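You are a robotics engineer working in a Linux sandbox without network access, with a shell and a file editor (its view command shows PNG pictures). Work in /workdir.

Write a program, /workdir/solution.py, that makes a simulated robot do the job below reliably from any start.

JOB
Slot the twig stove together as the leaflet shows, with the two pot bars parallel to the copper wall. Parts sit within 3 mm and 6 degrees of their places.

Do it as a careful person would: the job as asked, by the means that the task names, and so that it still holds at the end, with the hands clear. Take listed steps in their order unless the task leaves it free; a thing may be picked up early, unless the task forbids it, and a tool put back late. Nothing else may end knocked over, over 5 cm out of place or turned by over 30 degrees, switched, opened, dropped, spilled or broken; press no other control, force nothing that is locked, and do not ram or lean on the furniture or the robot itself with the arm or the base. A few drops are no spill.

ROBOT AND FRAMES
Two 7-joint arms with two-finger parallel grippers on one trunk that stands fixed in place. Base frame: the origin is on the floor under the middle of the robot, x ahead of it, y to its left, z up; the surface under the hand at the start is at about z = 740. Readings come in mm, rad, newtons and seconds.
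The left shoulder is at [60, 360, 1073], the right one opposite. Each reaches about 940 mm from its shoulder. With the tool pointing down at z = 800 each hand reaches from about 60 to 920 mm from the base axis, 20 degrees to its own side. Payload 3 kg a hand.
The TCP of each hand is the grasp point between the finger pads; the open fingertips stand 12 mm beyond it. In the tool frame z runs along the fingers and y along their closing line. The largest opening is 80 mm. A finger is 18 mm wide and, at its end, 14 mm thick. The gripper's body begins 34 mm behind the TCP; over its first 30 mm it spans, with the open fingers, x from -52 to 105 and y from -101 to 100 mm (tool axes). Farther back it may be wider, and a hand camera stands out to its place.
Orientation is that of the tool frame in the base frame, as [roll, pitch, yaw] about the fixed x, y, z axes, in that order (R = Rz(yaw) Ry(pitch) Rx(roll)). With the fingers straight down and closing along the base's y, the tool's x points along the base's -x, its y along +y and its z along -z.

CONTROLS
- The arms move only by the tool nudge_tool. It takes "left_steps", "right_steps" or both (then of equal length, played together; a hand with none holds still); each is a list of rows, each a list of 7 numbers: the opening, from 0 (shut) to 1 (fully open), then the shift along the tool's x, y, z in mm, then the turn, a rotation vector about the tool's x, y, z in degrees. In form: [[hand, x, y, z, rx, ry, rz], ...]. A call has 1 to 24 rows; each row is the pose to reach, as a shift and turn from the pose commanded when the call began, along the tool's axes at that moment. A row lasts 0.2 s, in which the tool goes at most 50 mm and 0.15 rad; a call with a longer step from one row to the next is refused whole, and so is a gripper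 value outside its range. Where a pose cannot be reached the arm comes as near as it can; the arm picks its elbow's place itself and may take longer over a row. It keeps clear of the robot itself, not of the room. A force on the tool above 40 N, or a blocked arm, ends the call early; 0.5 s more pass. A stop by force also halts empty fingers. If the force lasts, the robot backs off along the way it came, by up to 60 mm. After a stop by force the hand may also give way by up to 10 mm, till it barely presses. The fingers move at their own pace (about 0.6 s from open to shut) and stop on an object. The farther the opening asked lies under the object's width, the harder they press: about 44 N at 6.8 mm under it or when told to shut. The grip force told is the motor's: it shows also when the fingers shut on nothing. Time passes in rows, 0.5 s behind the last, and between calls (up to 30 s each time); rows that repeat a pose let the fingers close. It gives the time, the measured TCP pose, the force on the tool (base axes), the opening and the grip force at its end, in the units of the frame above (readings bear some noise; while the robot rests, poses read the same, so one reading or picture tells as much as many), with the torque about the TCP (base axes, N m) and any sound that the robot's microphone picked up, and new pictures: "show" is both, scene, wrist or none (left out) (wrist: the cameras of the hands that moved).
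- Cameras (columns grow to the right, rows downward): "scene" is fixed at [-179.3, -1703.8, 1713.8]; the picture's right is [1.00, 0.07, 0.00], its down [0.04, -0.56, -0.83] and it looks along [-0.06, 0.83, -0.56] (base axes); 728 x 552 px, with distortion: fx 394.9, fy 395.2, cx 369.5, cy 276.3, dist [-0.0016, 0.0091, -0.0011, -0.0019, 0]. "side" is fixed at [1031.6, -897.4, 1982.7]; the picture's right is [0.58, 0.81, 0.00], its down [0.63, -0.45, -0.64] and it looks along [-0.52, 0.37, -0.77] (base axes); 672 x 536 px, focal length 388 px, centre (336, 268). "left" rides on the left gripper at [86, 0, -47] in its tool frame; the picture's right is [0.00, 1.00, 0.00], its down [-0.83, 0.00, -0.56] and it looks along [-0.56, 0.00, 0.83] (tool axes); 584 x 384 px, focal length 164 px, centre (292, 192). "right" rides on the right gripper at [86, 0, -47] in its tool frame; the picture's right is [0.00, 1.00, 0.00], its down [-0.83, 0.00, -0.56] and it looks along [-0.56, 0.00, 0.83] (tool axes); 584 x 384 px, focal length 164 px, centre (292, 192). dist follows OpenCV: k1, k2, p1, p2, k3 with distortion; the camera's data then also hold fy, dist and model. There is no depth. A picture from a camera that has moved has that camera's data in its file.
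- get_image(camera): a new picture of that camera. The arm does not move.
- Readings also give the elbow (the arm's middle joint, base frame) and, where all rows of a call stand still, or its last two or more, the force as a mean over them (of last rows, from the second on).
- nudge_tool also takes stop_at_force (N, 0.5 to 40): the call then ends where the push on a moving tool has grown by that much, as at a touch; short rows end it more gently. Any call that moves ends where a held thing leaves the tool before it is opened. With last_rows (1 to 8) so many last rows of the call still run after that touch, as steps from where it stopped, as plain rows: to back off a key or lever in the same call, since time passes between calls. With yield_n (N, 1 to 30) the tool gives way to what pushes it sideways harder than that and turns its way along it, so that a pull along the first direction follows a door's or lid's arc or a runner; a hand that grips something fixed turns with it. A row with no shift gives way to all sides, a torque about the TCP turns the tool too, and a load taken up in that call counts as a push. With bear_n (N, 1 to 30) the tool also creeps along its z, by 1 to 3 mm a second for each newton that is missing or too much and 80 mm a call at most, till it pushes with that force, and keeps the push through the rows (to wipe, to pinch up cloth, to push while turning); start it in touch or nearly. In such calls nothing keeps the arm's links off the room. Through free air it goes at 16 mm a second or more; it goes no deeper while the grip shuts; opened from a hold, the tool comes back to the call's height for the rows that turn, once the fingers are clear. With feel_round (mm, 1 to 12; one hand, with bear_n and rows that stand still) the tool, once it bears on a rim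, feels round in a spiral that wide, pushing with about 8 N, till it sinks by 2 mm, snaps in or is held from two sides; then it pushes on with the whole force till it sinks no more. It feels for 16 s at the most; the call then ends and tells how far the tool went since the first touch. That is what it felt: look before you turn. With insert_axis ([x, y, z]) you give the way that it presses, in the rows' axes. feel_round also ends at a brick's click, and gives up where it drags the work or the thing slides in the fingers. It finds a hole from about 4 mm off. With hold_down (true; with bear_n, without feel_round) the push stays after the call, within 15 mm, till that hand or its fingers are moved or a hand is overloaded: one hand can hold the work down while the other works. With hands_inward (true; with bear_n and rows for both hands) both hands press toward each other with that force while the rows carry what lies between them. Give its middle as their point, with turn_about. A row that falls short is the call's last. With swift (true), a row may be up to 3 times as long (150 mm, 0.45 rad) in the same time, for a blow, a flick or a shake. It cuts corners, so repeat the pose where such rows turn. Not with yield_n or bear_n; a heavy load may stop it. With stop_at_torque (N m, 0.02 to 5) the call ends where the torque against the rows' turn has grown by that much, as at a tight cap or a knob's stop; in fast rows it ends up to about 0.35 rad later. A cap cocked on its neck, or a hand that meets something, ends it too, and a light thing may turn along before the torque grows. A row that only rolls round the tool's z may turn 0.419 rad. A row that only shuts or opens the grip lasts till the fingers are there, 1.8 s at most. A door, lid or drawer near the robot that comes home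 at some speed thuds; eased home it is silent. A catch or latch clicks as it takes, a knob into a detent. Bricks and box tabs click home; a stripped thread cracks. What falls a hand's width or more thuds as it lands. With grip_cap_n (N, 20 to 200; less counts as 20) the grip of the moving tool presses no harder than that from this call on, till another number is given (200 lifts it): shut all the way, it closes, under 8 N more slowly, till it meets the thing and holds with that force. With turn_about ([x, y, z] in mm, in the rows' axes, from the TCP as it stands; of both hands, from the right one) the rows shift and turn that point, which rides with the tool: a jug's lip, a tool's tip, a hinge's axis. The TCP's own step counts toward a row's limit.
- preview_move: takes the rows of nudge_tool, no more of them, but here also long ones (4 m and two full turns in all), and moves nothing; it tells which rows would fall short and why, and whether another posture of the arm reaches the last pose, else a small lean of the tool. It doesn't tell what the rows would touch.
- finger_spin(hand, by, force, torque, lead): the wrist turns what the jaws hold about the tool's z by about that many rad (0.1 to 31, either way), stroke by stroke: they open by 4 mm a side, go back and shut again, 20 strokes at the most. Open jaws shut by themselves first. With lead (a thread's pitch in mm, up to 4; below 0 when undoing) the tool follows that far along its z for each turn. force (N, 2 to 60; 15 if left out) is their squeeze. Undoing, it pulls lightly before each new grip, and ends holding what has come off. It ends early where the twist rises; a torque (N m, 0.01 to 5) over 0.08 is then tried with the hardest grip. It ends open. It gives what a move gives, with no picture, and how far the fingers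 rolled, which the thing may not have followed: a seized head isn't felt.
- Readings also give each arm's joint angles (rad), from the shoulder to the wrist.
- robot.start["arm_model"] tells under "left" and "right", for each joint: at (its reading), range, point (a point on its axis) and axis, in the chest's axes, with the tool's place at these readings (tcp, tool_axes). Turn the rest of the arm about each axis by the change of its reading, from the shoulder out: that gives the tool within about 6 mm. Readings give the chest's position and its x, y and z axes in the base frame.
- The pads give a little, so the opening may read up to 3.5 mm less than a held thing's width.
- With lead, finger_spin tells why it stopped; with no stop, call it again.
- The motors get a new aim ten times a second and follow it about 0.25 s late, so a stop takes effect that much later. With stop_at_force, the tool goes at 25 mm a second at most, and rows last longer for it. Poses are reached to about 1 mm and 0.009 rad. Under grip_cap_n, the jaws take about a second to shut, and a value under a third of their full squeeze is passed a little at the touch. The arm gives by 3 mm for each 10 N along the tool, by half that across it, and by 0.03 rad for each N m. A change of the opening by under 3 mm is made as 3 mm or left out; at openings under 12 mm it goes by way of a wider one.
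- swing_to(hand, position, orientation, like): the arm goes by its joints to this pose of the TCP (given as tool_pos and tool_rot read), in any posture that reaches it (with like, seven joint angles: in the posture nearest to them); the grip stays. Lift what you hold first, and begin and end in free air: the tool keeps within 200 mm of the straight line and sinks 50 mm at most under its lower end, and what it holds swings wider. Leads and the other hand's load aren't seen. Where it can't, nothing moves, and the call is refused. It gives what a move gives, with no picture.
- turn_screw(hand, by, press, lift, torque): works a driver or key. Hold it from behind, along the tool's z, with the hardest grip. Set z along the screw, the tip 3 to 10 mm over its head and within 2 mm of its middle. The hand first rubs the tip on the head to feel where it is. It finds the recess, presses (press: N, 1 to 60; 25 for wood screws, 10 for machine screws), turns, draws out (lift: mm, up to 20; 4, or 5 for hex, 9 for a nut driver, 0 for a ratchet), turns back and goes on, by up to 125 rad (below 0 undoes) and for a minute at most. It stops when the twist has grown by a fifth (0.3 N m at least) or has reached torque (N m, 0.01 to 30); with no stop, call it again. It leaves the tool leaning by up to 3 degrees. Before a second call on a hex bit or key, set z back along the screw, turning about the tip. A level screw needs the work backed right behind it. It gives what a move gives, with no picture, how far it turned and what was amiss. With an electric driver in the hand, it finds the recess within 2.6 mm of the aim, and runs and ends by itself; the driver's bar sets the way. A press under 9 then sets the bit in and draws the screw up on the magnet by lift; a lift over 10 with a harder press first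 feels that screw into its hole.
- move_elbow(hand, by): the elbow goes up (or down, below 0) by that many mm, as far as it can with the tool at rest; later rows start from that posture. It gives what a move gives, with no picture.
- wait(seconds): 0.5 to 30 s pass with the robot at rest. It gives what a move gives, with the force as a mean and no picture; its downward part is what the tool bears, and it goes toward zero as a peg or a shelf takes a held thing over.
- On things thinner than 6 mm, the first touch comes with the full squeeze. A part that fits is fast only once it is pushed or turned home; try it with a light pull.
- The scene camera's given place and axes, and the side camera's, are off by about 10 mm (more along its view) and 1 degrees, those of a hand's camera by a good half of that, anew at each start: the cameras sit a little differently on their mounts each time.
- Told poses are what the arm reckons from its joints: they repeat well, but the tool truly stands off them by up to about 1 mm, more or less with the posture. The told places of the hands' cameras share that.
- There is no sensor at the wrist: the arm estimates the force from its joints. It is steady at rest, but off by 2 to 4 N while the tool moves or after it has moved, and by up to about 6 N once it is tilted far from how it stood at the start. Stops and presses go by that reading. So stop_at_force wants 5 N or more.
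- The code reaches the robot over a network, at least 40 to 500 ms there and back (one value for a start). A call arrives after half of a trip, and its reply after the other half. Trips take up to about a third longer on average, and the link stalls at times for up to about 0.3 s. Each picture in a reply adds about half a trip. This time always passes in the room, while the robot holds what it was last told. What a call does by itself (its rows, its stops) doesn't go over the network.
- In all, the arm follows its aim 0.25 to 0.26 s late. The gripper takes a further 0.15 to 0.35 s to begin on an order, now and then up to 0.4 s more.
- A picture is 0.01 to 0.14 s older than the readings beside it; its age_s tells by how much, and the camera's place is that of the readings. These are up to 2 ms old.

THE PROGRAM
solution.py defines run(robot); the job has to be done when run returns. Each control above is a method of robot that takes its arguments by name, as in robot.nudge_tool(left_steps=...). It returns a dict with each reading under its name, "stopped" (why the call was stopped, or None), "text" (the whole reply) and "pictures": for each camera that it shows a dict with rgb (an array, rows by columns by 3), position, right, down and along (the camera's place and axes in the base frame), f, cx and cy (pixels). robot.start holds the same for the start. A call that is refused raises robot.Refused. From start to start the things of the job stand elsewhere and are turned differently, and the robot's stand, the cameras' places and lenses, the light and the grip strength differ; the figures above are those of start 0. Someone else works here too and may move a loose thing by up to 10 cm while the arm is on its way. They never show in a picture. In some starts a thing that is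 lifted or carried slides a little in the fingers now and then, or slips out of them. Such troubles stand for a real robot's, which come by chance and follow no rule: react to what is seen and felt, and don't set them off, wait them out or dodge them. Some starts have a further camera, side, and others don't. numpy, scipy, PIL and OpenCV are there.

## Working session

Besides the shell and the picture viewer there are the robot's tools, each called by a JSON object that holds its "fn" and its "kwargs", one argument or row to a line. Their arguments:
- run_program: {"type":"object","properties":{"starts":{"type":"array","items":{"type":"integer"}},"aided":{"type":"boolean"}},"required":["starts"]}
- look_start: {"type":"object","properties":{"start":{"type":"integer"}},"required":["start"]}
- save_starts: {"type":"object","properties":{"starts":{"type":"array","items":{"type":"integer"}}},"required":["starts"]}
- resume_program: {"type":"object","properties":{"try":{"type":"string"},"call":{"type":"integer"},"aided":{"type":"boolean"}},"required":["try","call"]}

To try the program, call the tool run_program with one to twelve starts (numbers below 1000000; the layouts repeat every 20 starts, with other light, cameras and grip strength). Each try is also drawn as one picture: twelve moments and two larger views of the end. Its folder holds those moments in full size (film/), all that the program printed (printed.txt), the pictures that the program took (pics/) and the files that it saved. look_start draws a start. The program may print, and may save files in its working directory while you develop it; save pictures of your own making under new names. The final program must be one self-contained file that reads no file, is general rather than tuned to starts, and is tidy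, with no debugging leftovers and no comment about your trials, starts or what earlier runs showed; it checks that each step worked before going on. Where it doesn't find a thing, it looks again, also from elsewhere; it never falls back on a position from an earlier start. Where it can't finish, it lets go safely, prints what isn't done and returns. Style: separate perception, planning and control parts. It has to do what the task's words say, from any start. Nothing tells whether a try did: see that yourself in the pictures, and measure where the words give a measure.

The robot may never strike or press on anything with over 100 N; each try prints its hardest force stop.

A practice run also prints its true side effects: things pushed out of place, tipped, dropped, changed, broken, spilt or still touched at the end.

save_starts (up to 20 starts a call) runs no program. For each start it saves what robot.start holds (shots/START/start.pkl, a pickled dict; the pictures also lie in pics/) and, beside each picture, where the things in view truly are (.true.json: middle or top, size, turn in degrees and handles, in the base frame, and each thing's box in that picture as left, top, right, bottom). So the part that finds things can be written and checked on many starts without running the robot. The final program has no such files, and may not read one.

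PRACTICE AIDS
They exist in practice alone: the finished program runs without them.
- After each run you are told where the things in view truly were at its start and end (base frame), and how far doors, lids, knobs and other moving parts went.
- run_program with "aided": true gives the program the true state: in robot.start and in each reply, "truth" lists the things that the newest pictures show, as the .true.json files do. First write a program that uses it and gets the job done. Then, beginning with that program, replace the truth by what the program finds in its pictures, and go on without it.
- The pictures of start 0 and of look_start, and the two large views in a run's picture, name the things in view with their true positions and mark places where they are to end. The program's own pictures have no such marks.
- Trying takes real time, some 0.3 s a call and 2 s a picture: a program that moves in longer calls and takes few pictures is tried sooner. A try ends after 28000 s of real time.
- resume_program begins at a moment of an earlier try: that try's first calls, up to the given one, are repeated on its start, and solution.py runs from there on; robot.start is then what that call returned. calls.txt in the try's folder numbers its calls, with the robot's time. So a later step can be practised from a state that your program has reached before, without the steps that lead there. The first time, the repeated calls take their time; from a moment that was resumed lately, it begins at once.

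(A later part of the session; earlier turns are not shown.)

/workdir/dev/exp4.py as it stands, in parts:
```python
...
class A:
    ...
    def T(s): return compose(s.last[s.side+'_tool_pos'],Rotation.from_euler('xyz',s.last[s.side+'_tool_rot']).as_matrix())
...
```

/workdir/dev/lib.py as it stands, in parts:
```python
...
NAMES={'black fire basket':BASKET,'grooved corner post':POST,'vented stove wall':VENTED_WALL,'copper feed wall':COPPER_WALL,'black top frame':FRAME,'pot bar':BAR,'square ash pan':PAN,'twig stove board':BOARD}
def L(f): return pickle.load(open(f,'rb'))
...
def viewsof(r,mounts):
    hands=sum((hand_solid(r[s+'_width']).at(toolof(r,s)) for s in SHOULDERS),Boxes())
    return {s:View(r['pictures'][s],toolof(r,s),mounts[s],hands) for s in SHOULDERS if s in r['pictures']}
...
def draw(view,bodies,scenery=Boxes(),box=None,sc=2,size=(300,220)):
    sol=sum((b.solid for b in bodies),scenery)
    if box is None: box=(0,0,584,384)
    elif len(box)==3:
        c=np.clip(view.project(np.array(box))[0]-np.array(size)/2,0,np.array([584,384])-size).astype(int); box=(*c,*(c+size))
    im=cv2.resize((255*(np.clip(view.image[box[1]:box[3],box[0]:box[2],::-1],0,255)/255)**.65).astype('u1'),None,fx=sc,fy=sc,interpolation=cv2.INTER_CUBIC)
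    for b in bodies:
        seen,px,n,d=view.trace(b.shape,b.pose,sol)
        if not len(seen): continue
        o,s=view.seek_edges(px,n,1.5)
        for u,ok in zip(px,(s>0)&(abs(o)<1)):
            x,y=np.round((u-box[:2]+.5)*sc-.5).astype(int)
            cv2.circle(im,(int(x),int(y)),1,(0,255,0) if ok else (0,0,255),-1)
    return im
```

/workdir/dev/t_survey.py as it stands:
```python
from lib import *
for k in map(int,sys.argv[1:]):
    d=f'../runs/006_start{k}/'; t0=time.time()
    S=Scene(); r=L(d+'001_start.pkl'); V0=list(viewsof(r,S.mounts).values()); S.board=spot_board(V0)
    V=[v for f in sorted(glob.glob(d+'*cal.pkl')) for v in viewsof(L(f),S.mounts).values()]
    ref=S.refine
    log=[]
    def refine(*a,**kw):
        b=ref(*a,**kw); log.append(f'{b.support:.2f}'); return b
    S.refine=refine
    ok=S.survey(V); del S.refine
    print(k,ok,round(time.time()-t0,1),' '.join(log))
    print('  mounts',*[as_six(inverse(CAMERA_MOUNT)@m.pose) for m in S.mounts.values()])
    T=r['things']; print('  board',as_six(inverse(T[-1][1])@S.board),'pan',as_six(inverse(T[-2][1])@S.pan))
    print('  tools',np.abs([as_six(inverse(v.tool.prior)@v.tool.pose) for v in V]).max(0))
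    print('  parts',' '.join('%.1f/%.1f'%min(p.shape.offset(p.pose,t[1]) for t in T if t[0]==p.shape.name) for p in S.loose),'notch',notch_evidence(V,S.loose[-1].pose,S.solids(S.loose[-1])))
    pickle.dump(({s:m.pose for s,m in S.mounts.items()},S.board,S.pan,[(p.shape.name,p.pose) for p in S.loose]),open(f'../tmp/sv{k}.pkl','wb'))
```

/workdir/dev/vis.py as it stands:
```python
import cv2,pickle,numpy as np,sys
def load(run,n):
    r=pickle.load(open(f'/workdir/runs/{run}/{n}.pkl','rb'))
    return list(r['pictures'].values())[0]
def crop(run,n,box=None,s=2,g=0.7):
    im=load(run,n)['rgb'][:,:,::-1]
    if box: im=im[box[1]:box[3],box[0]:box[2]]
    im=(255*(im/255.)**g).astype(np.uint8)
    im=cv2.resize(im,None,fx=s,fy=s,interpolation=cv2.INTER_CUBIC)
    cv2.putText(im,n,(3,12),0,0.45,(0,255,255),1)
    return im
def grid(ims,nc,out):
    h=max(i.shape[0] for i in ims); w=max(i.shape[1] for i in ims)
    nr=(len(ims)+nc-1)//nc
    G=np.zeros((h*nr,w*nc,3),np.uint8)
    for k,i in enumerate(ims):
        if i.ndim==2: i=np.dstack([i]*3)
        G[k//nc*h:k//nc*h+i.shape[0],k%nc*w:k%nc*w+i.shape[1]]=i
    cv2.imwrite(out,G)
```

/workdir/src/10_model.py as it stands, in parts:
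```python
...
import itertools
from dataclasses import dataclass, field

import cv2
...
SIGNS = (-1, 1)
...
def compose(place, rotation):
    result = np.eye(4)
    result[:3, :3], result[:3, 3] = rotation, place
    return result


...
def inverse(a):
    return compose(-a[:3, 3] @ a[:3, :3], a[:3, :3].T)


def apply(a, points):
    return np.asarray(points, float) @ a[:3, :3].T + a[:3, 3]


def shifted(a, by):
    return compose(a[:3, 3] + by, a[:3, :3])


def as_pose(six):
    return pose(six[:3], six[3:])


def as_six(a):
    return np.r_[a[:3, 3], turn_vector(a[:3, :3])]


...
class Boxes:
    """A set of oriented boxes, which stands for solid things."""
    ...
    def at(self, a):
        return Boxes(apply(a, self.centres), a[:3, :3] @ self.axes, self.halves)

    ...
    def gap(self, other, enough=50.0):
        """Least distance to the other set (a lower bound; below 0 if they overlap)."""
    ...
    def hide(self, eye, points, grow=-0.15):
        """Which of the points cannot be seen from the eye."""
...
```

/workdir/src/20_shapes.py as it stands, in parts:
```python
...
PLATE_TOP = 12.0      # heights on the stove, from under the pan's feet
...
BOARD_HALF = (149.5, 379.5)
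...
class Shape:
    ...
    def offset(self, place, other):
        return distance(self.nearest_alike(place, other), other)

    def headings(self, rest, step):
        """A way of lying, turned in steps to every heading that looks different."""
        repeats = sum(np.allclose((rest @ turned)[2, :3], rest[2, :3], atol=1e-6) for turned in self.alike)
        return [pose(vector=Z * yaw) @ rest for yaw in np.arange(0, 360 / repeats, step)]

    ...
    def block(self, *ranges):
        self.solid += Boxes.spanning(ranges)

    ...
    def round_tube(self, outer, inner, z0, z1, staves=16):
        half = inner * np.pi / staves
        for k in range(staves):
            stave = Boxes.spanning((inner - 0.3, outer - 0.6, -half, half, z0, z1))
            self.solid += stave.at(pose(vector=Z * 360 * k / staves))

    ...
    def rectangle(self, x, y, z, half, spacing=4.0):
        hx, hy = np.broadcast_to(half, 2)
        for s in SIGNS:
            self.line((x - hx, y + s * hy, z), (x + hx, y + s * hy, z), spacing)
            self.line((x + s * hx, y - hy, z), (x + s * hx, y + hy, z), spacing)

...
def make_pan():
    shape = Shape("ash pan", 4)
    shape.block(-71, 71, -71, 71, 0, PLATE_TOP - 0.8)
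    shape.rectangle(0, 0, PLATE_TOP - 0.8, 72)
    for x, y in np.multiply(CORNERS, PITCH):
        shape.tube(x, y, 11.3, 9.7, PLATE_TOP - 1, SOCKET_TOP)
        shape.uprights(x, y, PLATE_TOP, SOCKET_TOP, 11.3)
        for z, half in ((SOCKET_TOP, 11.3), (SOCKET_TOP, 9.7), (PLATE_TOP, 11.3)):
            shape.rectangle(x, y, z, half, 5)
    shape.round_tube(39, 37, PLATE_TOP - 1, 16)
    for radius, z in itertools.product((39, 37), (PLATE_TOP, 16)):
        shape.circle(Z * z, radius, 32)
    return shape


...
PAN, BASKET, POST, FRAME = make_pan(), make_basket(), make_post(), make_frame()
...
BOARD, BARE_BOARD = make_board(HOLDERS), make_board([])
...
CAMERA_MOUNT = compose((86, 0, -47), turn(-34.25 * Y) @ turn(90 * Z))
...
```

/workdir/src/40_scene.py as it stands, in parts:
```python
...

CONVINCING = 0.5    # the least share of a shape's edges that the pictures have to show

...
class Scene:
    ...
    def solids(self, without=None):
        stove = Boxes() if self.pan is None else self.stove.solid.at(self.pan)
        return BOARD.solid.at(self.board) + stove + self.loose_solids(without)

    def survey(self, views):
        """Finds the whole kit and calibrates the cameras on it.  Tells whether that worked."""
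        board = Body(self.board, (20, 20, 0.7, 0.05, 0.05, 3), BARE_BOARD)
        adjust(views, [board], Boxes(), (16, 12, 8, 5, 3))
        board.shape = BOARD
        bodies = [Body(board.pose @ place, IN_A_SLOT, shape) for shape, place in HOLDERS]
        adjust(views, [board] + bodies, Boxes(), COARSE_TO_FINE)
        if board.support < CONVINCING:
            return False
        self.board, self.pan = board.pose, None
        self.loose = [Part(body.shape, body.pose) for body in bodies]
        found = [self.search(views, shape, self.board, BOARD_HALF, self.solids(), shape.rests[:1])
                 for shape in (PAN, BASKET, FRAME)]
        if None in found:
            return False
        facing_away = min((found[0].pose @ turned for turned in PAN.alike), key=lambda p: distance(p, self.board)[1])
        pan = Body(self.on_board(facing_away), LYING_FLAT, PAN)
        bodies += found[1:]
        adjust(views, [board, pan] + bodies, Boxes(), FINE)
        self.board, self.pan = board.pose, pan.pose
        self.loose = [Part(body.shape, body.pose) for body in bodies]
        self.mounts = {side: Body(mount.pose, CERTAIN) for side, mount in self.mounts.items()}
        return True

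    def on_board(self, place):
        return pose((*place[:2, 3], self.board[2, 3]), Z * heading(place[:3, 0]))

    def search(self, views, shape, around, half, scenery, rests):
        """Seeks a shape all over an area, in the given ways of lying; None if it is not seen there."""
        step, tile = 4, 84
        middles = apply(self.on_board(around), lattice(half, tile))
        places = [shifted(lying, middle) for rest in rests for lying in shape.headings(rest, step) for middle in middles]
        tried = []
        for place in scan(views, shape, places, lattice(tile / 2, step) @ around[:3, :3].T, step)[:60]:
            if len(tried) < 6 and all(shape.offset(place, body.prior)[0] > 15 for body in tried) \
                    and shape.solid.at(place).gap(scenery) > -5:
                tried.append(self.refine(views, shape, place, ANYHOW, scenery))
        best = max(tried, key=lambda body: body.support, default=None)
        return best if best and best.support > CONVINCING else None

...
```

View /workdir/tmp/a.png

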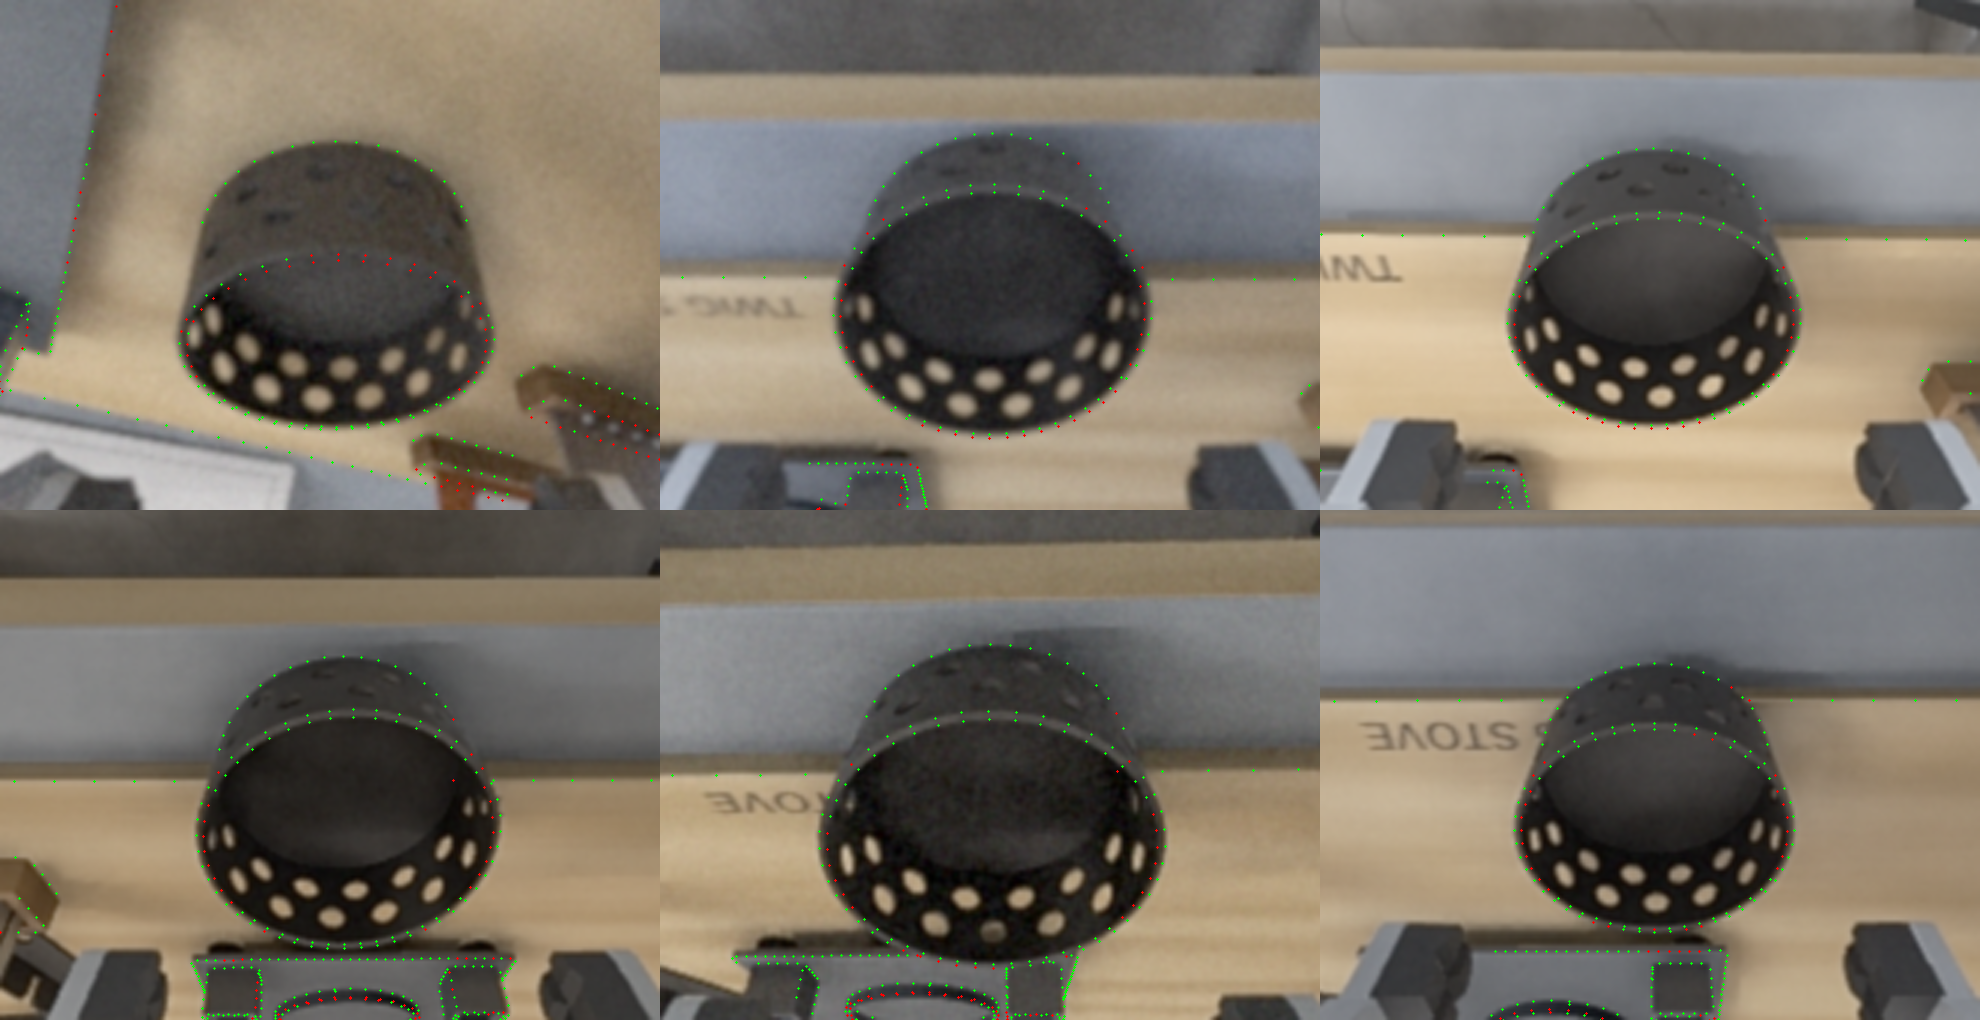

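```bash
cd /workdir && cat > src/30_vision.py <<'E'
# =============================================================================
# Perception: fitting shapes to the edges in pictures
# =============================================================================

# How far a pose may be off, along and about its own axes.
CERTAIN = (1e-3,) * 6
AS_TOLD = (0.7, 0.7, 0.7, 0.12, 0.12, 0.12)
AS_MOUNTED = (6, 6, 6, 0.7, 0.7, 0.7)
LYING_FLAT = (3, 3, 0.2, 0.1, 0.1, 2)
IN_A_SLOT = (0.8, 0.8, 1, 1.5, 1.5, 1)
ANYHOW = (3, 3, 3, 5, 5, 5)

COARSE_TO_FINE = (6, 4, 2.5, 1.5)    # px, how far from the model an edge is sought
FINE = (3, 2, 1.5)
DIRECTIONS = 8


def sample(image, pixels):
    return cv2.remap(image, np.float32(pixels), None, cv2.INTER_CUBIC)


class Body:
    """Something with a pose that pictures may correct."""

    def __init__(self, place, doubt, shape=None):
        self.prior = self.pose = place
        self.doubt = np.array(doubt, float)
        self.shape = shape
        self.in_view = 0      # points of its outline that the last pictures should show
        self.support = 0.0    # the share of them that they do show

    @property
    def solid(self):
        return self.shape.solid.at(self.pose)


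class Trace(NamedTuple):
    """A shape's edge points as a view should show them."""
    points: np.ndarray
    pixels: np.ndarray
    normals: np.ndarray
    depths: np.ndarray
    outline: np.ndarray    # whether the point stands against something other than the shape itself

    def only(self, chosen):
        return Trace(*(values[chosen] for values in self))

    def crowding(self):
        """How far a parallel edge is where the picture blurs the two into one.  The outline wins."""
        a, b = cKDTree(self.pixels).query_pairs(7, output_type="ndarray").T
        a, b = np.r_[a, b], np.r_[b, a]
        alignment = np.sum(self.normals[a] * self.normals[b], axis=1, keepdims=True)
        across = (self.normals[a] + alignment * self.normals[b]) / 2
        apart = abs(np.sum((self.pixels[a] - self.pixels[b]) * across, axis=1))
        apart *= (apart < 3) & (abs(alignment[:, 0]) > 0.97)
        result = np.zeros(len(self.pixels))
        np.maximum.at(result, a, apart * np.where(self.outline[a], 0.3, np.where(self.outline[b], 10, 1)))
        return result


class View:
    """A hand camera's picture, with the pose that it was taken from."""

    def __init__(self, picture, tool, mount, hands):
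        self.tool, self.mount, self.hands = Body(tool, AS_TOLD), mount, hands
        self.focal = picture["f"]
        self.centre = np.array([picture["cx"], picture["cy"]]) - 0.5
        self.image = cv2.GaussianBlur(np.float32(picture["rgb"]), (0, 0), 0.6)
        self.size = np.array(self.image.shape[1::-1])
        self.slopes = [cv2.Sobel(self.image, -1, *order, scale=1 / 8) for order in ((1, 0), (0, 1))]
        self.faintest = max(1.5, 3 * np.median(np.linalg.norm(self.slopes[0], axis=2)))
        self.edge_maps = {}

    @property
    def camera(self):
        return self.tool.pose @ self.mount.pose

    def as_told(self, place):
        """A pose in the room, as this camera's arm would reckon it."""
        return self.tool.prior @ inverse(self.tool.pose) @ place

    def project(self, points):
        local = apply(inverse(self.camera), points)
        depths = np.maximum(local[..., 2], 1e-3)
        return local[..., :2] * (self.focal / depths)[..., None] + self.centre, depths

    def shows(self, points, solids):
        pixels, depths = self.project(points)
        shown = (depths > 25) & np.all((pixels > 5) & (pixels < self.size - 6), axis=1)
        eye = self.camera[:3, 3]
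        shown[shown] = ~solids.hide(eye, points[shown])
        shown[shown] = ~self.hands.hide(eye, points[shown], 2.5)
        return shown

    def trace(self, shape, place, scenery, stride=1):
        solid, eye = shape.solid.at(place), self.camera[:3, 3]
        shown = stride * np.flatnonzero(self.shows(apply(place, shape.points[::stride]), scenery + solid))
        points, tangents = apply(place, shape.points[shown]), shape.tangents[shown] @ place[:3, :3].T
        pixels, depths = self.project(points)
        ways = self.project(points + tangents)[0] - pixels
        lengths = np.linalg.norm(ways, axis=1) + 1e-9
        aside = np.cross(points - eye, tangents)
        aside *= 0.5 / (np.linalg.norm(aside, axis=1, keepdims=True) + 1e-9)
        backed = [solid.hide(eye, eye + 5 * (points + s * aside - eye), 0.1) for s in SIGNS]
        trace = Trace(shape.points[shown], pixels, ways[:, ::-1] * (1, -1) / lengths[:, None], depths,
                      ~np.all(backed, axis=0))
        return trace.only(lengths * depths > 0.25 * self.focal)

    def seek_edges(self, trace, radius):
        """The offset and strength of the best edge along each normal; strength 0 where there is none."""
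        if not len(trace.pixels):
            return np.zeros((2, 0))
        steps = np.arange(-radius - 0.5, radius + 0.6, 0.5)
        grid = trace.pixels[:, None] + steps[:, None] * trace.normals[:, None]
        dx, dy = (sample(slope, grid) for slope in self.slopes)
        nx, ny = np.float32(trace.normals.T[:, :, None, None])
        across, along = np.linalg.norm(dx * nx + dy * ny, axis=2), np.linalg.norm(dy * nx - dx * ny, axis=2)
        before, here, after = across[:, :-2], across[:, 1:-1], across[:, 2:]
        peaks = (here >= before) & (here > after) & (here > np.maximum(self.faintest, 1.5 * along[:, 1:-1]))
        merit = peaks * np.sqrt(here) * np.exp(-(steps[1:-1] / radius) ** 2)
        best = np.arange(len(merit)), merit.argmax(1)
        bend = np.minimum(before[best] - 2 * here[best] + after[best], -1e-6)
        return steps[best[1] + 1] + 0.25 * (before[best] - after[best]) / bend, here[best] * peaks[best]

    def edge_map(self, slack):
        """For each direction and pixel, how much more than by chance an edge lies within the slack."""
        if slack not in self.edge_maps:
            channel = np.hypot(*self.slopes).argmax(2)[..., None]
            dx, dy = (np.take_along_axis(slope, channel, 2)[..., 0] / self.faintest for slope in self.slopes)
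            edges = cv2.Canny(np.int16(100 * dx), np.int16(100 * dy), 100, 200, L2gradient=True) > 0
            maps = []
            for angle in np.arange(DIRECTIONS) * np.pi / DIRECTIONS:
                facing = abs(dx * np.cos(angle) + dy * np.sin(angle)) > 0.92 * np.hypot(dx, dy)
                away = cv2.distanceTransform(np.uint8(~(edges & facing)), cv2.DIST_L2, 3)
                near = np.exp(-np.minimum(away / slack, 5) ** 2)
                maps.append(near - cv2.blur(near, (8 * slack + 9,) * 2) / 2)
            self.edge_maps[slack] = np.pad(np.array(maps)[:, 1:-1, 1:-1], ((0, 0), (1, 1), (1, 1)))
        return self.edge_maps[slack]

    def rate_shifts(self, shape, place, scenery, shifts, step):
        """How well the shape's outline meets the picture's edges at each shift: a sum and its count."""
        trace = self.trace(shape, place, scenery, len(shape.points) // 300 + 1)
        trace = trace.only(trace.outline)
        if not len(trace.points):
            return 0, 0
        slack = int(np.clip(np.ceil(0.7 * step * self.focal / trace.depths.mean()), 1, 8))
        facing = np.rint(np.arctan2(*trace.normals.T[::-1]) / np.pi * DIRECTIONS).astype(int) % DIRECTIONS
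        x, y, z = (np.float32(apply(inverse(self.camera) @ place, trace.points).T[:, None])
                   + np.float32((shifts @ self.camera[:3, :3]).T[..., None]))
        zoom = np.float32(self.focal) / np.maximum(z, 1)
        columns, rows = (np.clip(values * zoom + float(middle + 0.5), 0, int(size - 1)).astype(int)
                         for values, middle, size in zip((x, y), self.centre, self.size))
        return self.edge_map(slack)[facing, rows, columns].sum(1), len(facing)


class Match:
    """A body's edge points, each paired with the edge that a view shows near it."""

    def __init__(self, view, body, scenery, radius):
        self.view, self.body, self.radius = view, body, radius
        trace = view.trace(body.shape, body.pose, scenery)
        offsets, strengths = view.seek_edges(trace, radius)
        found = (strengths > 0) & (trace.outline | (radius <= FINE[0]))
        self.in_view, self.confirmed = trace.outline.sum(), np.sum(trace.outline & found & (abs(offsets) < 1))
        self.trace = trace.only(found)
        self.targets = self.trace.pixels + offsets[found, None] * self.trace.normals
        self.variances = (0.2 + (view.faintest / strengths[found]) ** 2 + trace.crowding()[found] ** 2
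                          + (0.4 * view.focal / self.trace.depths) ** 2)

    def linearised(self):
        """Residuals, their weights, and their slopes by the poses of body, tool and mount."""
        view, camera, normals = self.view, self.view.camera, self.trace.normals
        points = apply(self.body.pose, self.trace.points)
        pixels, depths = view.project(points)
        residuals = np.sum((pixels - self.targets) * normals, axis=1)
        pulls = np.c_[view.focal * normals, np.sum((view.centre - pixels) * normals, axis=1)]
        pulls = pulls / depths[:, None] @ camera[:3, :3].T
        slopes = [sign * part @ frame[:3, :3]
                  for sign, frame in ((1, self.body.pose), (-1, view.tool.pose), (-1, camera))
                  for part in (pulls, np.radians(np.cross(points - frame[:3, 3], pulls)))]
        weights = 1 / (self.variances + (3 * residuals / self.radius) ** 2)
        return residuals, weights, np.hstack(slopes)


def adjust(views, bodies, scenery, radii, cameras=True):
    """Corrects the bodies and the cameras' poses, each within its doubt, till the edges agree."""
    unknowns = list(dict.fromkeys(bodies + [body for view in views if cameras for body in (view.tool, view.mount)]))
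    columns = {body: np.arange(6) + 6 * k for k, body in enumerate(unknowns)}
    stiffness = np.concatenate([body.doubt for body in unknowns]) ** -2.0
    for radius in radii:
        matches = []
        for body in bodies:
            others = sum((other.solid for other in bodies if other is not body), scenery)
            matches += [Match(view, body, others, radius) for view in views]
        for _ in range(3):
            normal = np.diag(stiffness)
            pull = stiffness * np.concatenate([as_six(inverse(body.prior) @ body.pose) for body in unknowns])
            for match in matches:
                residuals, weights, slopes = match.linearised()
                own = np.concatenate([columns[body] for body in (match.body, match.view.tool, match.view.mount)
                                      if body in columns])
                slopes = slopes[:, :len(own)]
                normal[np.ix_(own, own)] += slopes.T * weights @ slopes
                pull[own] += slopes.T @ (weights * residuals)
            for body, step in zip(unknowns, np.linalg.solve(normal, -pull).reshape(-1, 6)):
                body.pose = body.pose @ as_pose(step)
    for body in bodies:
        body.in_view = sum(match.in_view for match in matches if match.body is body)
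        body.support = sum(match.confirmed for match in matches if match.body is body) / (body.in_view + 10)


def fit(views, shape, place, doubt, scenery, radii=COARSE_TO_FINE):
    body = Body(place, doubt, shape)
    adjust(views, [body], scenery, radii, cameras=False)
    return body


def scan(views, shape, places, scenery, shifts, step):
    """Each of the poses at the shift that suits it best, with its merit."""
    for place in places:
        sums, counts = zip(*(view.rate_shifts(shape, place, scenery, shifts, step) for view in views))
        if sum(counts):
            merits = sum(sums) / (sum(counts) + 30)
            yield merits.max(), shifted(place, shifts[merits.argmax()])


def best_first(rated):
    return [item for _, item in sorted(rated, key=lambda pair: -pair[0])]


def lattice(half, step, u=X, v=Y):
    """Points that cover a rectangle of the given half sides."""
    counts = np.ceil(np.broadcast_to(half, 2) / step - 0.5)
    return np.array([step * (i * u + j * v) for i in np.arange(-counts[0], counts[0] + 1)
                     for j in np.arange(-counts[1], counts[1] + 1)])


E
python - <<'E'
s=open('src/10_model.py').read()
s=s.replace("from dataclasses import dataclass, field","from dataclasses import dataclass\nfrom typing import NamedTuple")
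open('src/10_model.py','w').write(s)
s=open('src/20_shapes.py').read()
s=s.replace('''    shape.block(-71, 71, -71, 71, 0, PLATE_TOP - 0.8)
    shape.rectangle(0, 0, PLATE_TOP - 0.8, 72)
''','''    shape.block(-72, 72, -72, 72, PLATE_TOP - 2, PLATE_TOP)
    shape.block(-60, 60, -60, 60, 0, PLATE_TOP)
    for z in (PLATE_TOP - 2, PLATE_TOP):
        shape.rectangle(0, 0, z, 72)
''')
s=s.replace("half = inner * np.pi / staves","half = outer * np.pi / staves")
open('src/20_shapes.py','w').write(s)
s=open('src/40_scene.py').read()
a=s.index("        step, tile = 4, 84")
s=s[:a]+'''        step, tile = 6, 102
        rated = []
        for middle in apply(self.on_board(around), lattice(half, tile)):
            nearest = best_first((view.shows(middle + lattice(tile / 2, 20) + 20 * Z, scenery).mean()
                                  / np.linalg.norm(view.camera[:3, 3] - middle), view) for view in views)[:2]
            places = [shifted(lying, middle) for rest in rests for lying in shape.headings(rest, step)]
            rated += scan(nearest, shape, places, Boxes(), lattice(tile / 2, step), step)
        tried = []
        for place in best_first(rated)[:60]:
            is_new = all(shape.offset(place, body.prior)[0] > 15 for body in tried)
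            if is_new and len(tried) < 6 and shape.solid.at(place).gap(scenery) > -5:
                tried.append(fit(views, shape, place, ANYHOW, scenery, (8, 6) + COARSE_TO_FINE))
                if tried[-1].support > BEYOND_DOUBT:
                    break
        best = max(tried, key=lambda body: body.support, default=None)
        return best if best and best.support > CONVINCING else None


'''
s=s.replace("CONVINCING = 0.5    # the least share of a shape's edges that the pictures have to show","CONVINCING = 0.5      # the share of a shape's outline that the pictures have to show\nBEYOND_DOUBT = 0.8")
s=s.replace("self.search(views, shape, self.board, BOARD_HALF,","self.search(views, shape, self.board, np.add(BOARD_HALF, 40),")
open('src/40_scene.py','w').write(s)
s=open('dev/t_survey.py').read()
s=s.replace("    ref=S.refine\n","    import lib; lib.BEYOND_DOUBT=2; ref=fit\n").replace("S.refine=refine","lib.fit=refine").replace("; del S.refine","")
open('dev/t_survey.py','w').write(s)
E
cd dev && export OMP_NUM_THREADS=1 OPENBLAS_NUM_THREADS=1; (python t_survey.py 2 5 8 > ../tmp/o1 2>&1 & python t_survey.py 15 17 19 > ../tmp/o2 2>&1; wait; cat ../tmp/o1 ../tmp/o2)
```

```text
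2 True 16.4 0.91 0.49 0.44 0.36 0.21 0.29 0.84 0.35 0.39 0.63 0.63 0.37 0.96 0.43 0.39 0.55 0.38
  mounts [ -3.15   1.22 -10.02  -0.05   0.45   0.2 ] [ 0.18  8.56 -4.7  -0.26  0.09 -0.1 ]
  board [-0.71 -0.14  1.29  0.01 -0.    0.01] pan [-0.69  0.02  0.03  0.    0.06 -0.04]
  tools [0.83 0.48 0.2  0.11 0.07 0.04]
  parts 1.1/0.3 1.0/0.8 1.0/1.6 0.6/1.1 1.1/0.8 1.7/1.4 1.6/1.2 0.3/1.3 1.6/1.2 1.3/0.4 0.9/3.5 1.1/0.4 notch 294.60918794809885
5 True 16.4 0.92 0.57 0.38 0.24 0.20 0.39 0.65 0.59 0.38 0.45 0.35 0.22 0.94 0.59 0.51 0.51 0.28 0.19
  mounts [-2.18  4.5  -0.37  0.54  0.08 -0.11] [-2.74  0.47 -5.12  0.28  0.5  -0.18]
  board [-1.11 -1.29  1.37 -0.03 -0.02 -0.02] pan [-0.99 -0.98  0.25  0.03  0.06 -0.06]
  tools [0.71 1.24 0.41 0.15 0.07 0.07]
  parts 1.9/0.2 1.5/0.3 2.4/3.9 1.4/1.6 2.5/1.8 1.7/1.4 2.4/1.5 1.3/1.3 2.9/0.9 1.9/0.1 208.4/13.4 2.0/0.3 notch 150.01503574303783
8 True 17.7 0.95 0.76 0.45 0.33 0.30 0.19 0.80 0.64 0.38 0.39 0.32 0.20 0.98 0.32 0.36 0.23 0.32 0.24
  mounts [-6.57 -1.37 -2.34  0.23  0.57 -0.45] [ 2.84 -4.08 -0.44 -0.03  0.34  0.16]
  board [-1.18 -1.75  0.71 -0.03  0.01 -0.06] pan [-1.22 -1.48 -0.03  0.05  0.02 -0.1 ]
  tools [1.46 1.6  0.76 0.08 0.08 0.04]
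  parts 2.0/0.1 2.4/0.5 3.5/0.1 2.8/1.2 3.1/1.4 2.8/1.5 3.4/1.5 2.5/1.4 3.5/0.6 3.0/0.5 1.6/3.2 2.3/0.5 notch 548.5962276346526
15 True 20.0 0.78 0.37 0.39 0.29 0.18 0.33 0.60 0.52 0.42 0.38 0.36 0.38 0.71 0.70 0.47 0.11 0.26 0.32
  mounts [-7.6   2.27 -5.94 -0.03  0.1   0.23] [ 2.26 -1.61 -0.15  0.27 -0.59 -0.06]
  board [ 2.09  1.31  0.77  0.12 -0.06 -0.56] pan [ 1.89  1.1   0.2   0.05 -0.03 -0.57]
  tools [1.79 1.14 5.07 0.63 0.25 0.69]
  parts 2.6/0.8 2.9/1.0 3.7/2.4 4.6/0.7 5.6/1.0 5.9/1.5 5.2/1.7 6.9/1.6 2.2/2.5 3.7/1.0 178.6/16.0 1.2/89.7 notch -217.20960211059926
17 True 16.3 0.95 0.34 0.19 0.45 0.45 0.37 0.53 0.45 0.21 0.52 0.71 0.59 0.98 0.57 0.35 0.34 0.45 0.36
  mounts [ 1.24 -6.51  6.84 -0.53 -0.91  0.66] [ 3.11 -4.27 -3.5  -0.49  0.63  0.12]
  board [-0.47 -0.58  0.93 -0.02 -0.02  0.04] pan [-0.44 -0.31  0.23 -0.    0.03  0.02]
  tools [0.31 0.34 0.06 0.08 0.05 0.03]
  parts 1.0/0.3 1.0/0.3 1.2/0.9 0.4/1.2 1.7/1.8 1.5/1.3 1.9/1.5 1.0/1.6 1.8/1.2 0.5/0.6 1.9/2.1 1.3/0.5 notch 93.06950322527078
19 True 18.1 0.94 0.43 0.48 0.49 0.28 0.43 0.67 0.65 0.44 0.36 0.61 0.33 0.95 0.50 0.37 0.34 0.41 0.68
  mounts [ 7.44 -0.55 -8.31 -0.1   0.12 -0.12] [ 0.11  0.96 -6.92  0.1   0.15 -0.06]
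  board [-0.73 -0.05  1.14  0.01 -0.    0.07] pan [-0.87  0.15  0.3   0.02  0.01  0.05]
  tools [0.56 0.32 0.39 0.11 0.06 0.02]
  parts 1.3/0.3 1.2/0.9 1.0/2.0 0.5/0.6 2.0/1.6 2.5/1.7 2.6/2.2 0.5/1.1 1.5/0.9 1.4/0.2 1.4/4.2 1.3/89.8 notch -470.5374760229918
```

```bash
cd /workdir/dev && python - <<'E'
s=open('lib.py').read()
s=s.replace('''        seen,px,n,d=view.trace(b.shape,b.pose,sol)
        if not len(seen): continue
        o,s=view.seek_edges(px,n,1.5)
        for u,ok in zip(px,(s>0)&(abs(o)<1)):''','''        t=view.trace(b.shape,b.pose,sol)
        o,s=view.seek_edges(t,1.5)
        for u,ok,ol in zip(t.pixels,(s>0)&(abs(o)<1),t.outline):''').replace("(0,255,0) if ok else (0,0,255)","((0,255,0) if ok else (0,0,255)) if ol else ((255,200,0) if ok else (255,0,255))")
open('lib.py','w').write(s)
E
cat > t1.py <<'E'
from lib import *
ims=[]; SH={s.name:s for s in NAMES.values()}
for k in (15,):
    d=f'../runs/006_start{k}/'; m,B,P,parts=L(f'../tmp/sv{k}.pkl'); M={s:Body(m[s],CERTAIN) for s in m}
    for f in sorted(glob.glob(d+'*cal.pkl')):
        r=L(f); s,v=list(viewsof(r,M).items())[0]
        bs=[Body(B,CERTAIN,BOARD),Body(P,CERTAIN,PAN)]+[Body(p,CERTAIN,SH[n]) for n,p in parts]
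        adjust([v],bs,Boxes(),COARSE_TO_FINE); print(s,as_six(inverse(v.tool.prior)@v.tool.pose),r['pictures'][s]['age_s'],np.array([b.support for b in bs]),r['stopped'])
        ims.append(draw(v,bs,sc=1.5,box=(70,0,514,330)))
grid(ims,3,'../tmp/a.png')
E
python t1.py
```

```text
left [-0.58  0.34  0.69  0.11 -0.02  0.02] 0.108 [0.88 0.91 0.62 0.65 0.73 0.61 0.   0.   0.67 0.74 0.8  0.74 0.68 0.89] None
left [-0.87 -1.13 -0.38 -0.08 -0.22 -0.  ] 0.087 [0.9  0.95 0.   0.   0.   0.   0.52 0.76 0.13 0.   0.15 0.   0.68 0.92] None
left [ 1.46  0.69 -0.41 -0.04  0.25 -0.01] 0.103 [0.84 0.91 0.23 0.51 0.78 0.35 0.   0.   0.   0.   0.59 0.68 0.67 0.9 ] None
right [-1.82  0.52  3.04 -0.25 -0.07 -0.41] 0.115 [0.91 0.94 0.   0.   0.   0.   0.66 0.76 0.82 0.85 0.   0.   0.7  0.79] None
right [-2.59  1.38  2.38 -0.77 -0.   -0.2 ] 0.101 [0.76 0.93 0.73 0.5  0.25 0.   0.   0.05 0.59 0.68 0.57 0.11 0.53 0.92] None
right [ 0.19 -0.61  2.15 -0.38  0.17 -0.28] 0.104 [0.87 0.95 0.69 0.54 0.   0.   0.82 0.79 0.   0.   0.   0.   0.67 0.89] None
```

View /workdir/tmp/a.png

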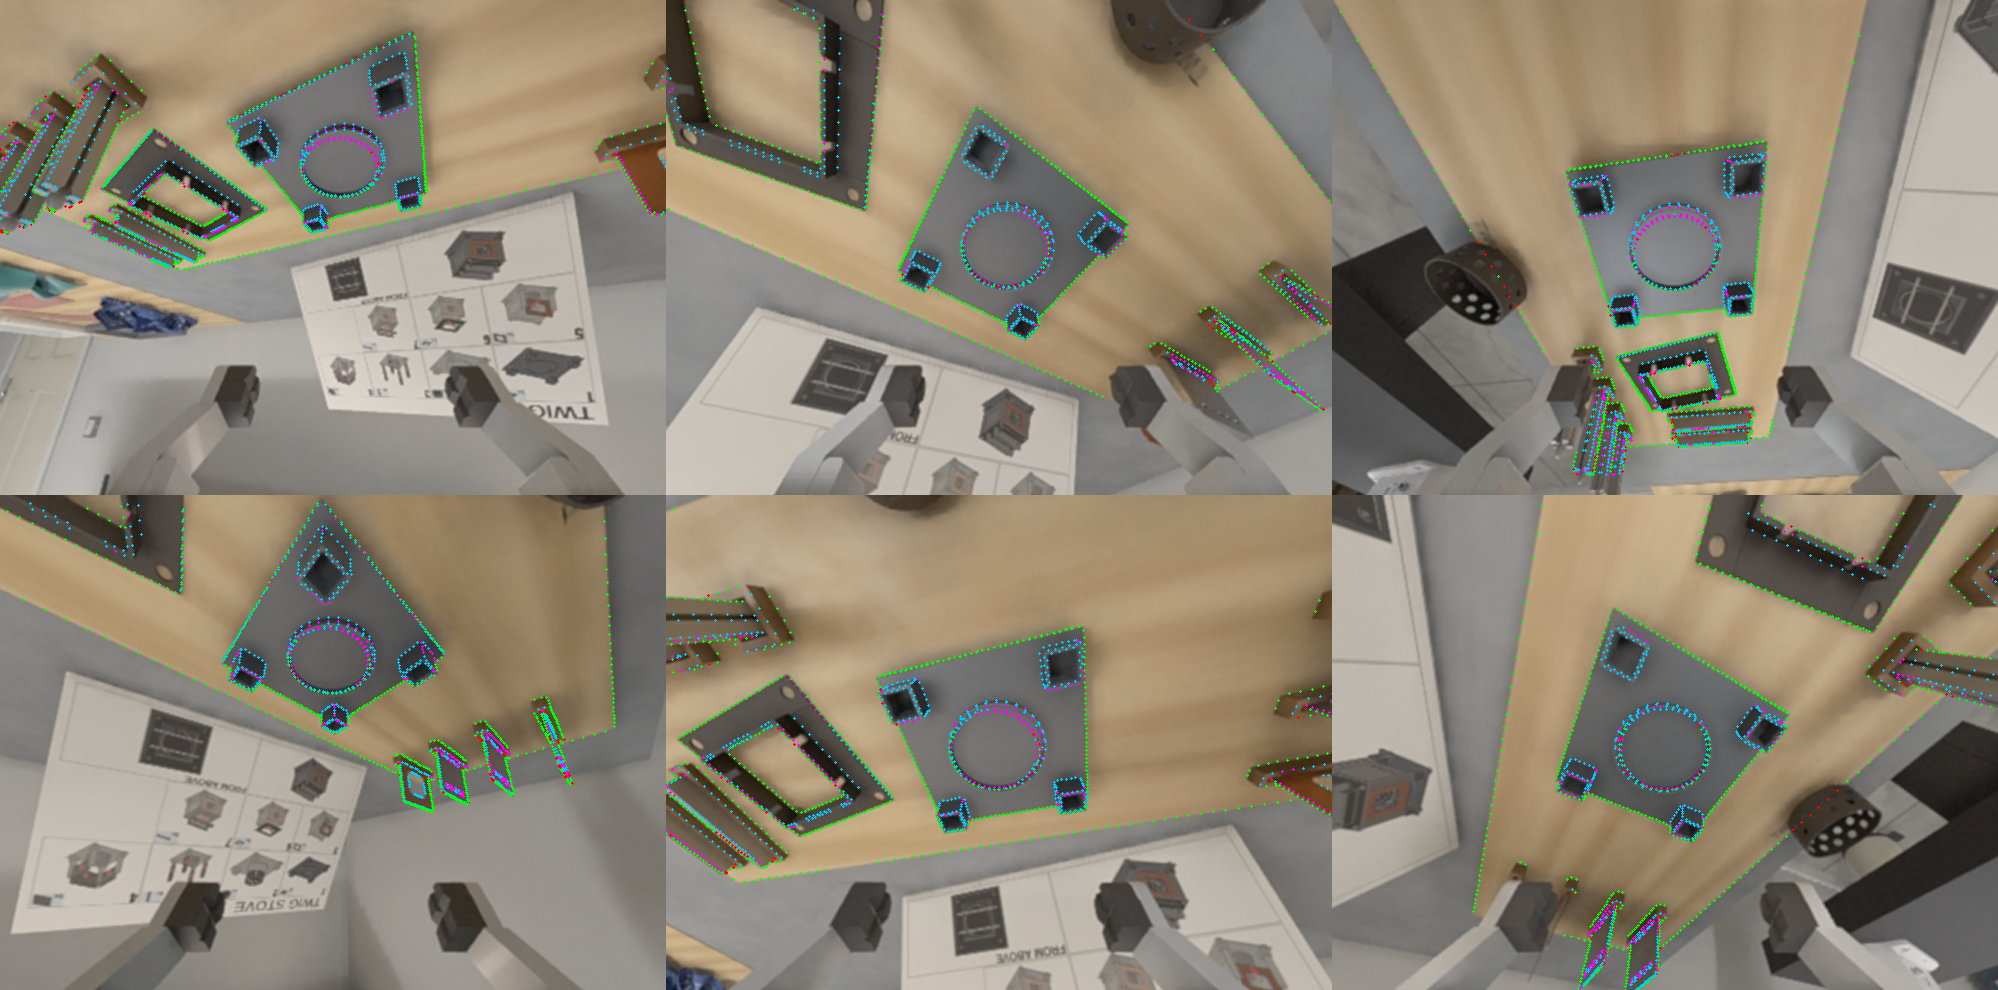

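```bash
cd /workdir/dev && grep -E "lean|grip w|hove2" ../runs/006_start15/printed.txt | cut -c1-130 | head -24; cat > t1.py <<'E'
from lib import *
ims=[]; SH={s.name:s for s in NAMES.values()}
for k in (15,8):
    d=f'../runs/006_start{k}/'; m,B,P,parts=L(f'../tmp/sv{k}.pkl'); M={s:Body(m[s],CERTAIN) for s in m}
    T=L(d+'001_start.pkl')['things']; C=T[-2][1]@inverse(P)
    for f in sorted(glob.glob(d+'*cal.pkl'))+[d+'001_start.pkl']:
      r=L(f)
      for s,v in viewsof(r,M).items():
        bs=[Body(C@B,CERTAIN,BOARD),Body(C@P,CERTAIN,PAN)]+[Body(p,IN_A_SLOT,SH[n]) for n,p in T[:-2]]
        v.tool.doubt*=20; v.tool.pose=C@v.tool.pose
        adjust([v],bs,Boxes(),(8,6)+COARSE_TO_FINE); p=r['pictures'][s]
        told=compose(p['position'],np.c_[p['right'],p['down'],p['along']])
        print(k,s,as_six(inverse(told)@v.camera),as_six(inverse(v.tool.prior@CAMERA_MOUNT)@told),p['f'],[x for x in p if x not in('position','right','down','along','f','cx','cy','age_s','rgb')],round(bs[0].support,2),round(bs[1].support,2))
E
python t1.py
```

```text
fire basket left 13 lean [  0. -14.   0.] t 22.5
   grip w 71.8 27.6 F [-1.0, 0.1, 1.4] (array([1. , 0.5, 0.2]), [422.0, 121.0, 765.0], -18.0, 14)
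   hove2 w 71.8 28.2 F [-0.6, 1.0, 0.7] (array([ 0.5, -0. ,  0.6]), [603.0, 130.0, 785.0], -17.0, 0)
corner post left 11 lean [ 0. -0.  0.] t 70.4
   grip w 15.9 28.5 F [-0.6, 1.0, 2.7] (array([0.7, 0.3, 0.4]), [484.0, -65.0, 805.0], -90.0, 0)
   hove2 w 15.9 27.4 F [-0.1, 1.1, -0.5] (array([ 1.1, -0.3, -0.2]), [657.0, 76.0, 841.0], -90.0, 0)
corner post left 11 lean [ 0. -0.  0.] t 98.6
   grip w 15.9 27.6 F [-0.1, 1.7, 1.0] (array([0. , 0.1, 0.3]), [484.0, -5.0, 805.0], -90.0, 0)
   hove2 w 15.9 28.0 F [-1.1, 0.2, -0.2] (array([-0.2,  0.1,  0.5]), [658.0, 184.0, 840.0], -90.0, 0)
corner post left 11 lean [ 0. -0.  0.] t 127.0
   grip w 15.9 27.7 F [-2.7, 0.0, 1.0] (array([-0.6,  0.2,  0.3]), [484.0, -125.0, 805.0], -90.0, 0)
   hove2 w 15.9 28.0 F [-0.4, 0.6, 0.5] (array([-0.1,  0.1,  0.3]), [550.0, 76.0, 841.0], -90.0, 0)
corner post left 12 lean [ 0. -0.  0.] t 155.4
   grip w 15.9 28.0 F [-0.1, 0.5, 1.4] (array([-0.2, -0.1,  1.1]), [484.0, -185.0, 805.0], -90.0, 0)
   hove2 w 15.9 27.5 F [0.5, -0.4, 0.8] (array([-0.2, -0.4,  0.9]), [550.0, 184.0, 840.0], -90.0, 0)
vented wall left 17 lean [ 0. -0.  0.] t 186.2
   grip w 1.8 27.9 F [-1.8, 0.5, 2.4] (array([ 0.5, -0.3, -0.1]), [489.0, 410.0, 790.0], -90.0, 0)
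   hove2 w 1.8 28.2 F [-1.1, 0.5, 1.0] (array([ 0.7, -0.1,  0.6]), [658.0, 130.0, 908.0], -90.0, 0)
vented wall left 13 lean [ 0. -0.  0.] t 218.8
   grip w 1.8 27.4 F [-2.9, 0.5, 2.0] (array([ 0.4, -0.7, -0.6]), [554.0, 410.0, 790.0], -90.0, 1)
   hove2 w 1.8 28.8 F [0.0, -0.6, 0.2] (array([ 0.8,  0.2, -0.1]), [604.0, 76.0, 906.0], 0.0, 1)
vented wall left 12 lean [ 0. -0.  0.] t 251.9
   grip w 1.8 28.1 F [-1.8, 0.2, 3.1] (array([ 0.3, -0.8, -0.1]), [619.0, 410.0, 790.0], -90.0, 0)
   hove2 w 1.8 27.8 F [0.6, -0.1, 1.0] (array([-0. , -0.3, -0.2]), [605.0, 184.0, 907.0], 0.0, 0)
15 left [-9.55  1.15 -6.36 -0.16  0.51 -0.05] [-0.69  0.13 -0.1   0.01 -0.04 -0.05] 163.9 [] 0.9 0.81
15 left [-8.85  1.27 -6.45 -0.28  0.46 -0.16] [-0.67 -0.23 -0.19  0.05 -0.01 -0.06] 163.9 [] 0.91 0.95
15 left [-9.28  1.49 -6.61  0.15  0.43 -0.2 ] [-0.25  0.97  0.14 -0.02  0.02 -0.04] 163.9 [] 0.87 0.91
15 right [ 0.44 -3.39  2.19  0.21  0.49 -0.36] [-0.07  0.67 -0.02  0.08 -0.03 -0.1 ] 163.9 [] 0.91 0.93
15 right [ 0.22 -2.59  2.65  0.34  0.56 -0.28] [ 0.16  0.55 -0.11 -0.02 -0.09 -0.04] 163.9 [] 0.9 0.93
15 right [ 1.79 -3.66  1.84  0.28  0.33 -0.44] [-0.5   0.52 -0.13  0.14  0.06  0.01] 163.9 [] 0.9 0.95
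15 left [-9.73  3.31 -6.93  0.09  0.53 -0.14] [-0.65 -0.03 -0.14 -0.   -0.07 -0.03] 163.9 [] 0.92 0.84
15 right [ 0.5  -1.31  1.68  0.57  0.5  -0.34] [ 0.51  0.77  0.29  0.08 -0.07  0.01] 163.9 [] 0.9 0.93
8 left [-5.34 -1.83 -2.53  0.2   0.59 -0.47] [-0.52  0.65  0.48  0.    0.1  -0.04] 163.9 [] 0.91 0.85
8 left [-4.43 -1.33 -2.06  0.24  0.56 -0.41] [-0.74  0.09 -0.38  0.01 -0.   -0.15] 163.9 [] 0.9 0.95
8 left [-5.58 -1.76 -2.35  0.21  0.44 -0.49] [ 0.25  0.77  0.52 -0.02  0.1  -0.01] 163.9 [] 0.81 0.88
8 right [ 2.66 -3.86  0.58 -0.07  0.36  0.15] [ 0.35  0.26 -0.04  0.    0.1  -0.09] 163.9 [] 0.92 0.93
8 right [ 2.77 -4.17  1.11 -0.05  0.26  0.14] [ 0.34  0.67 -0.67 -0.02  0.04 -0.11] 163.9 [] 0.92 0.94
8 right [ 2.87 -4.01  0.62 -0.06  0.44  0.19] [-0.4   0.64 -0.04  0.08  0.04 -0.03] 163.9 [] 0.89 0.94
8 left [-5.08 -1.32 -2.39  0.34  0.58 -0.43] [-0.73  0.72  0.37 -0.03  0.   -0.14] 163.9 [] 0.92 0.79
8 right [ 2.55 -3.43  0.32  0.01  0.3   0.12] [ 0.64  0.53 -0.25 -0.01  0.05 -0.09] 163.9 [] 0.89 0.93
```

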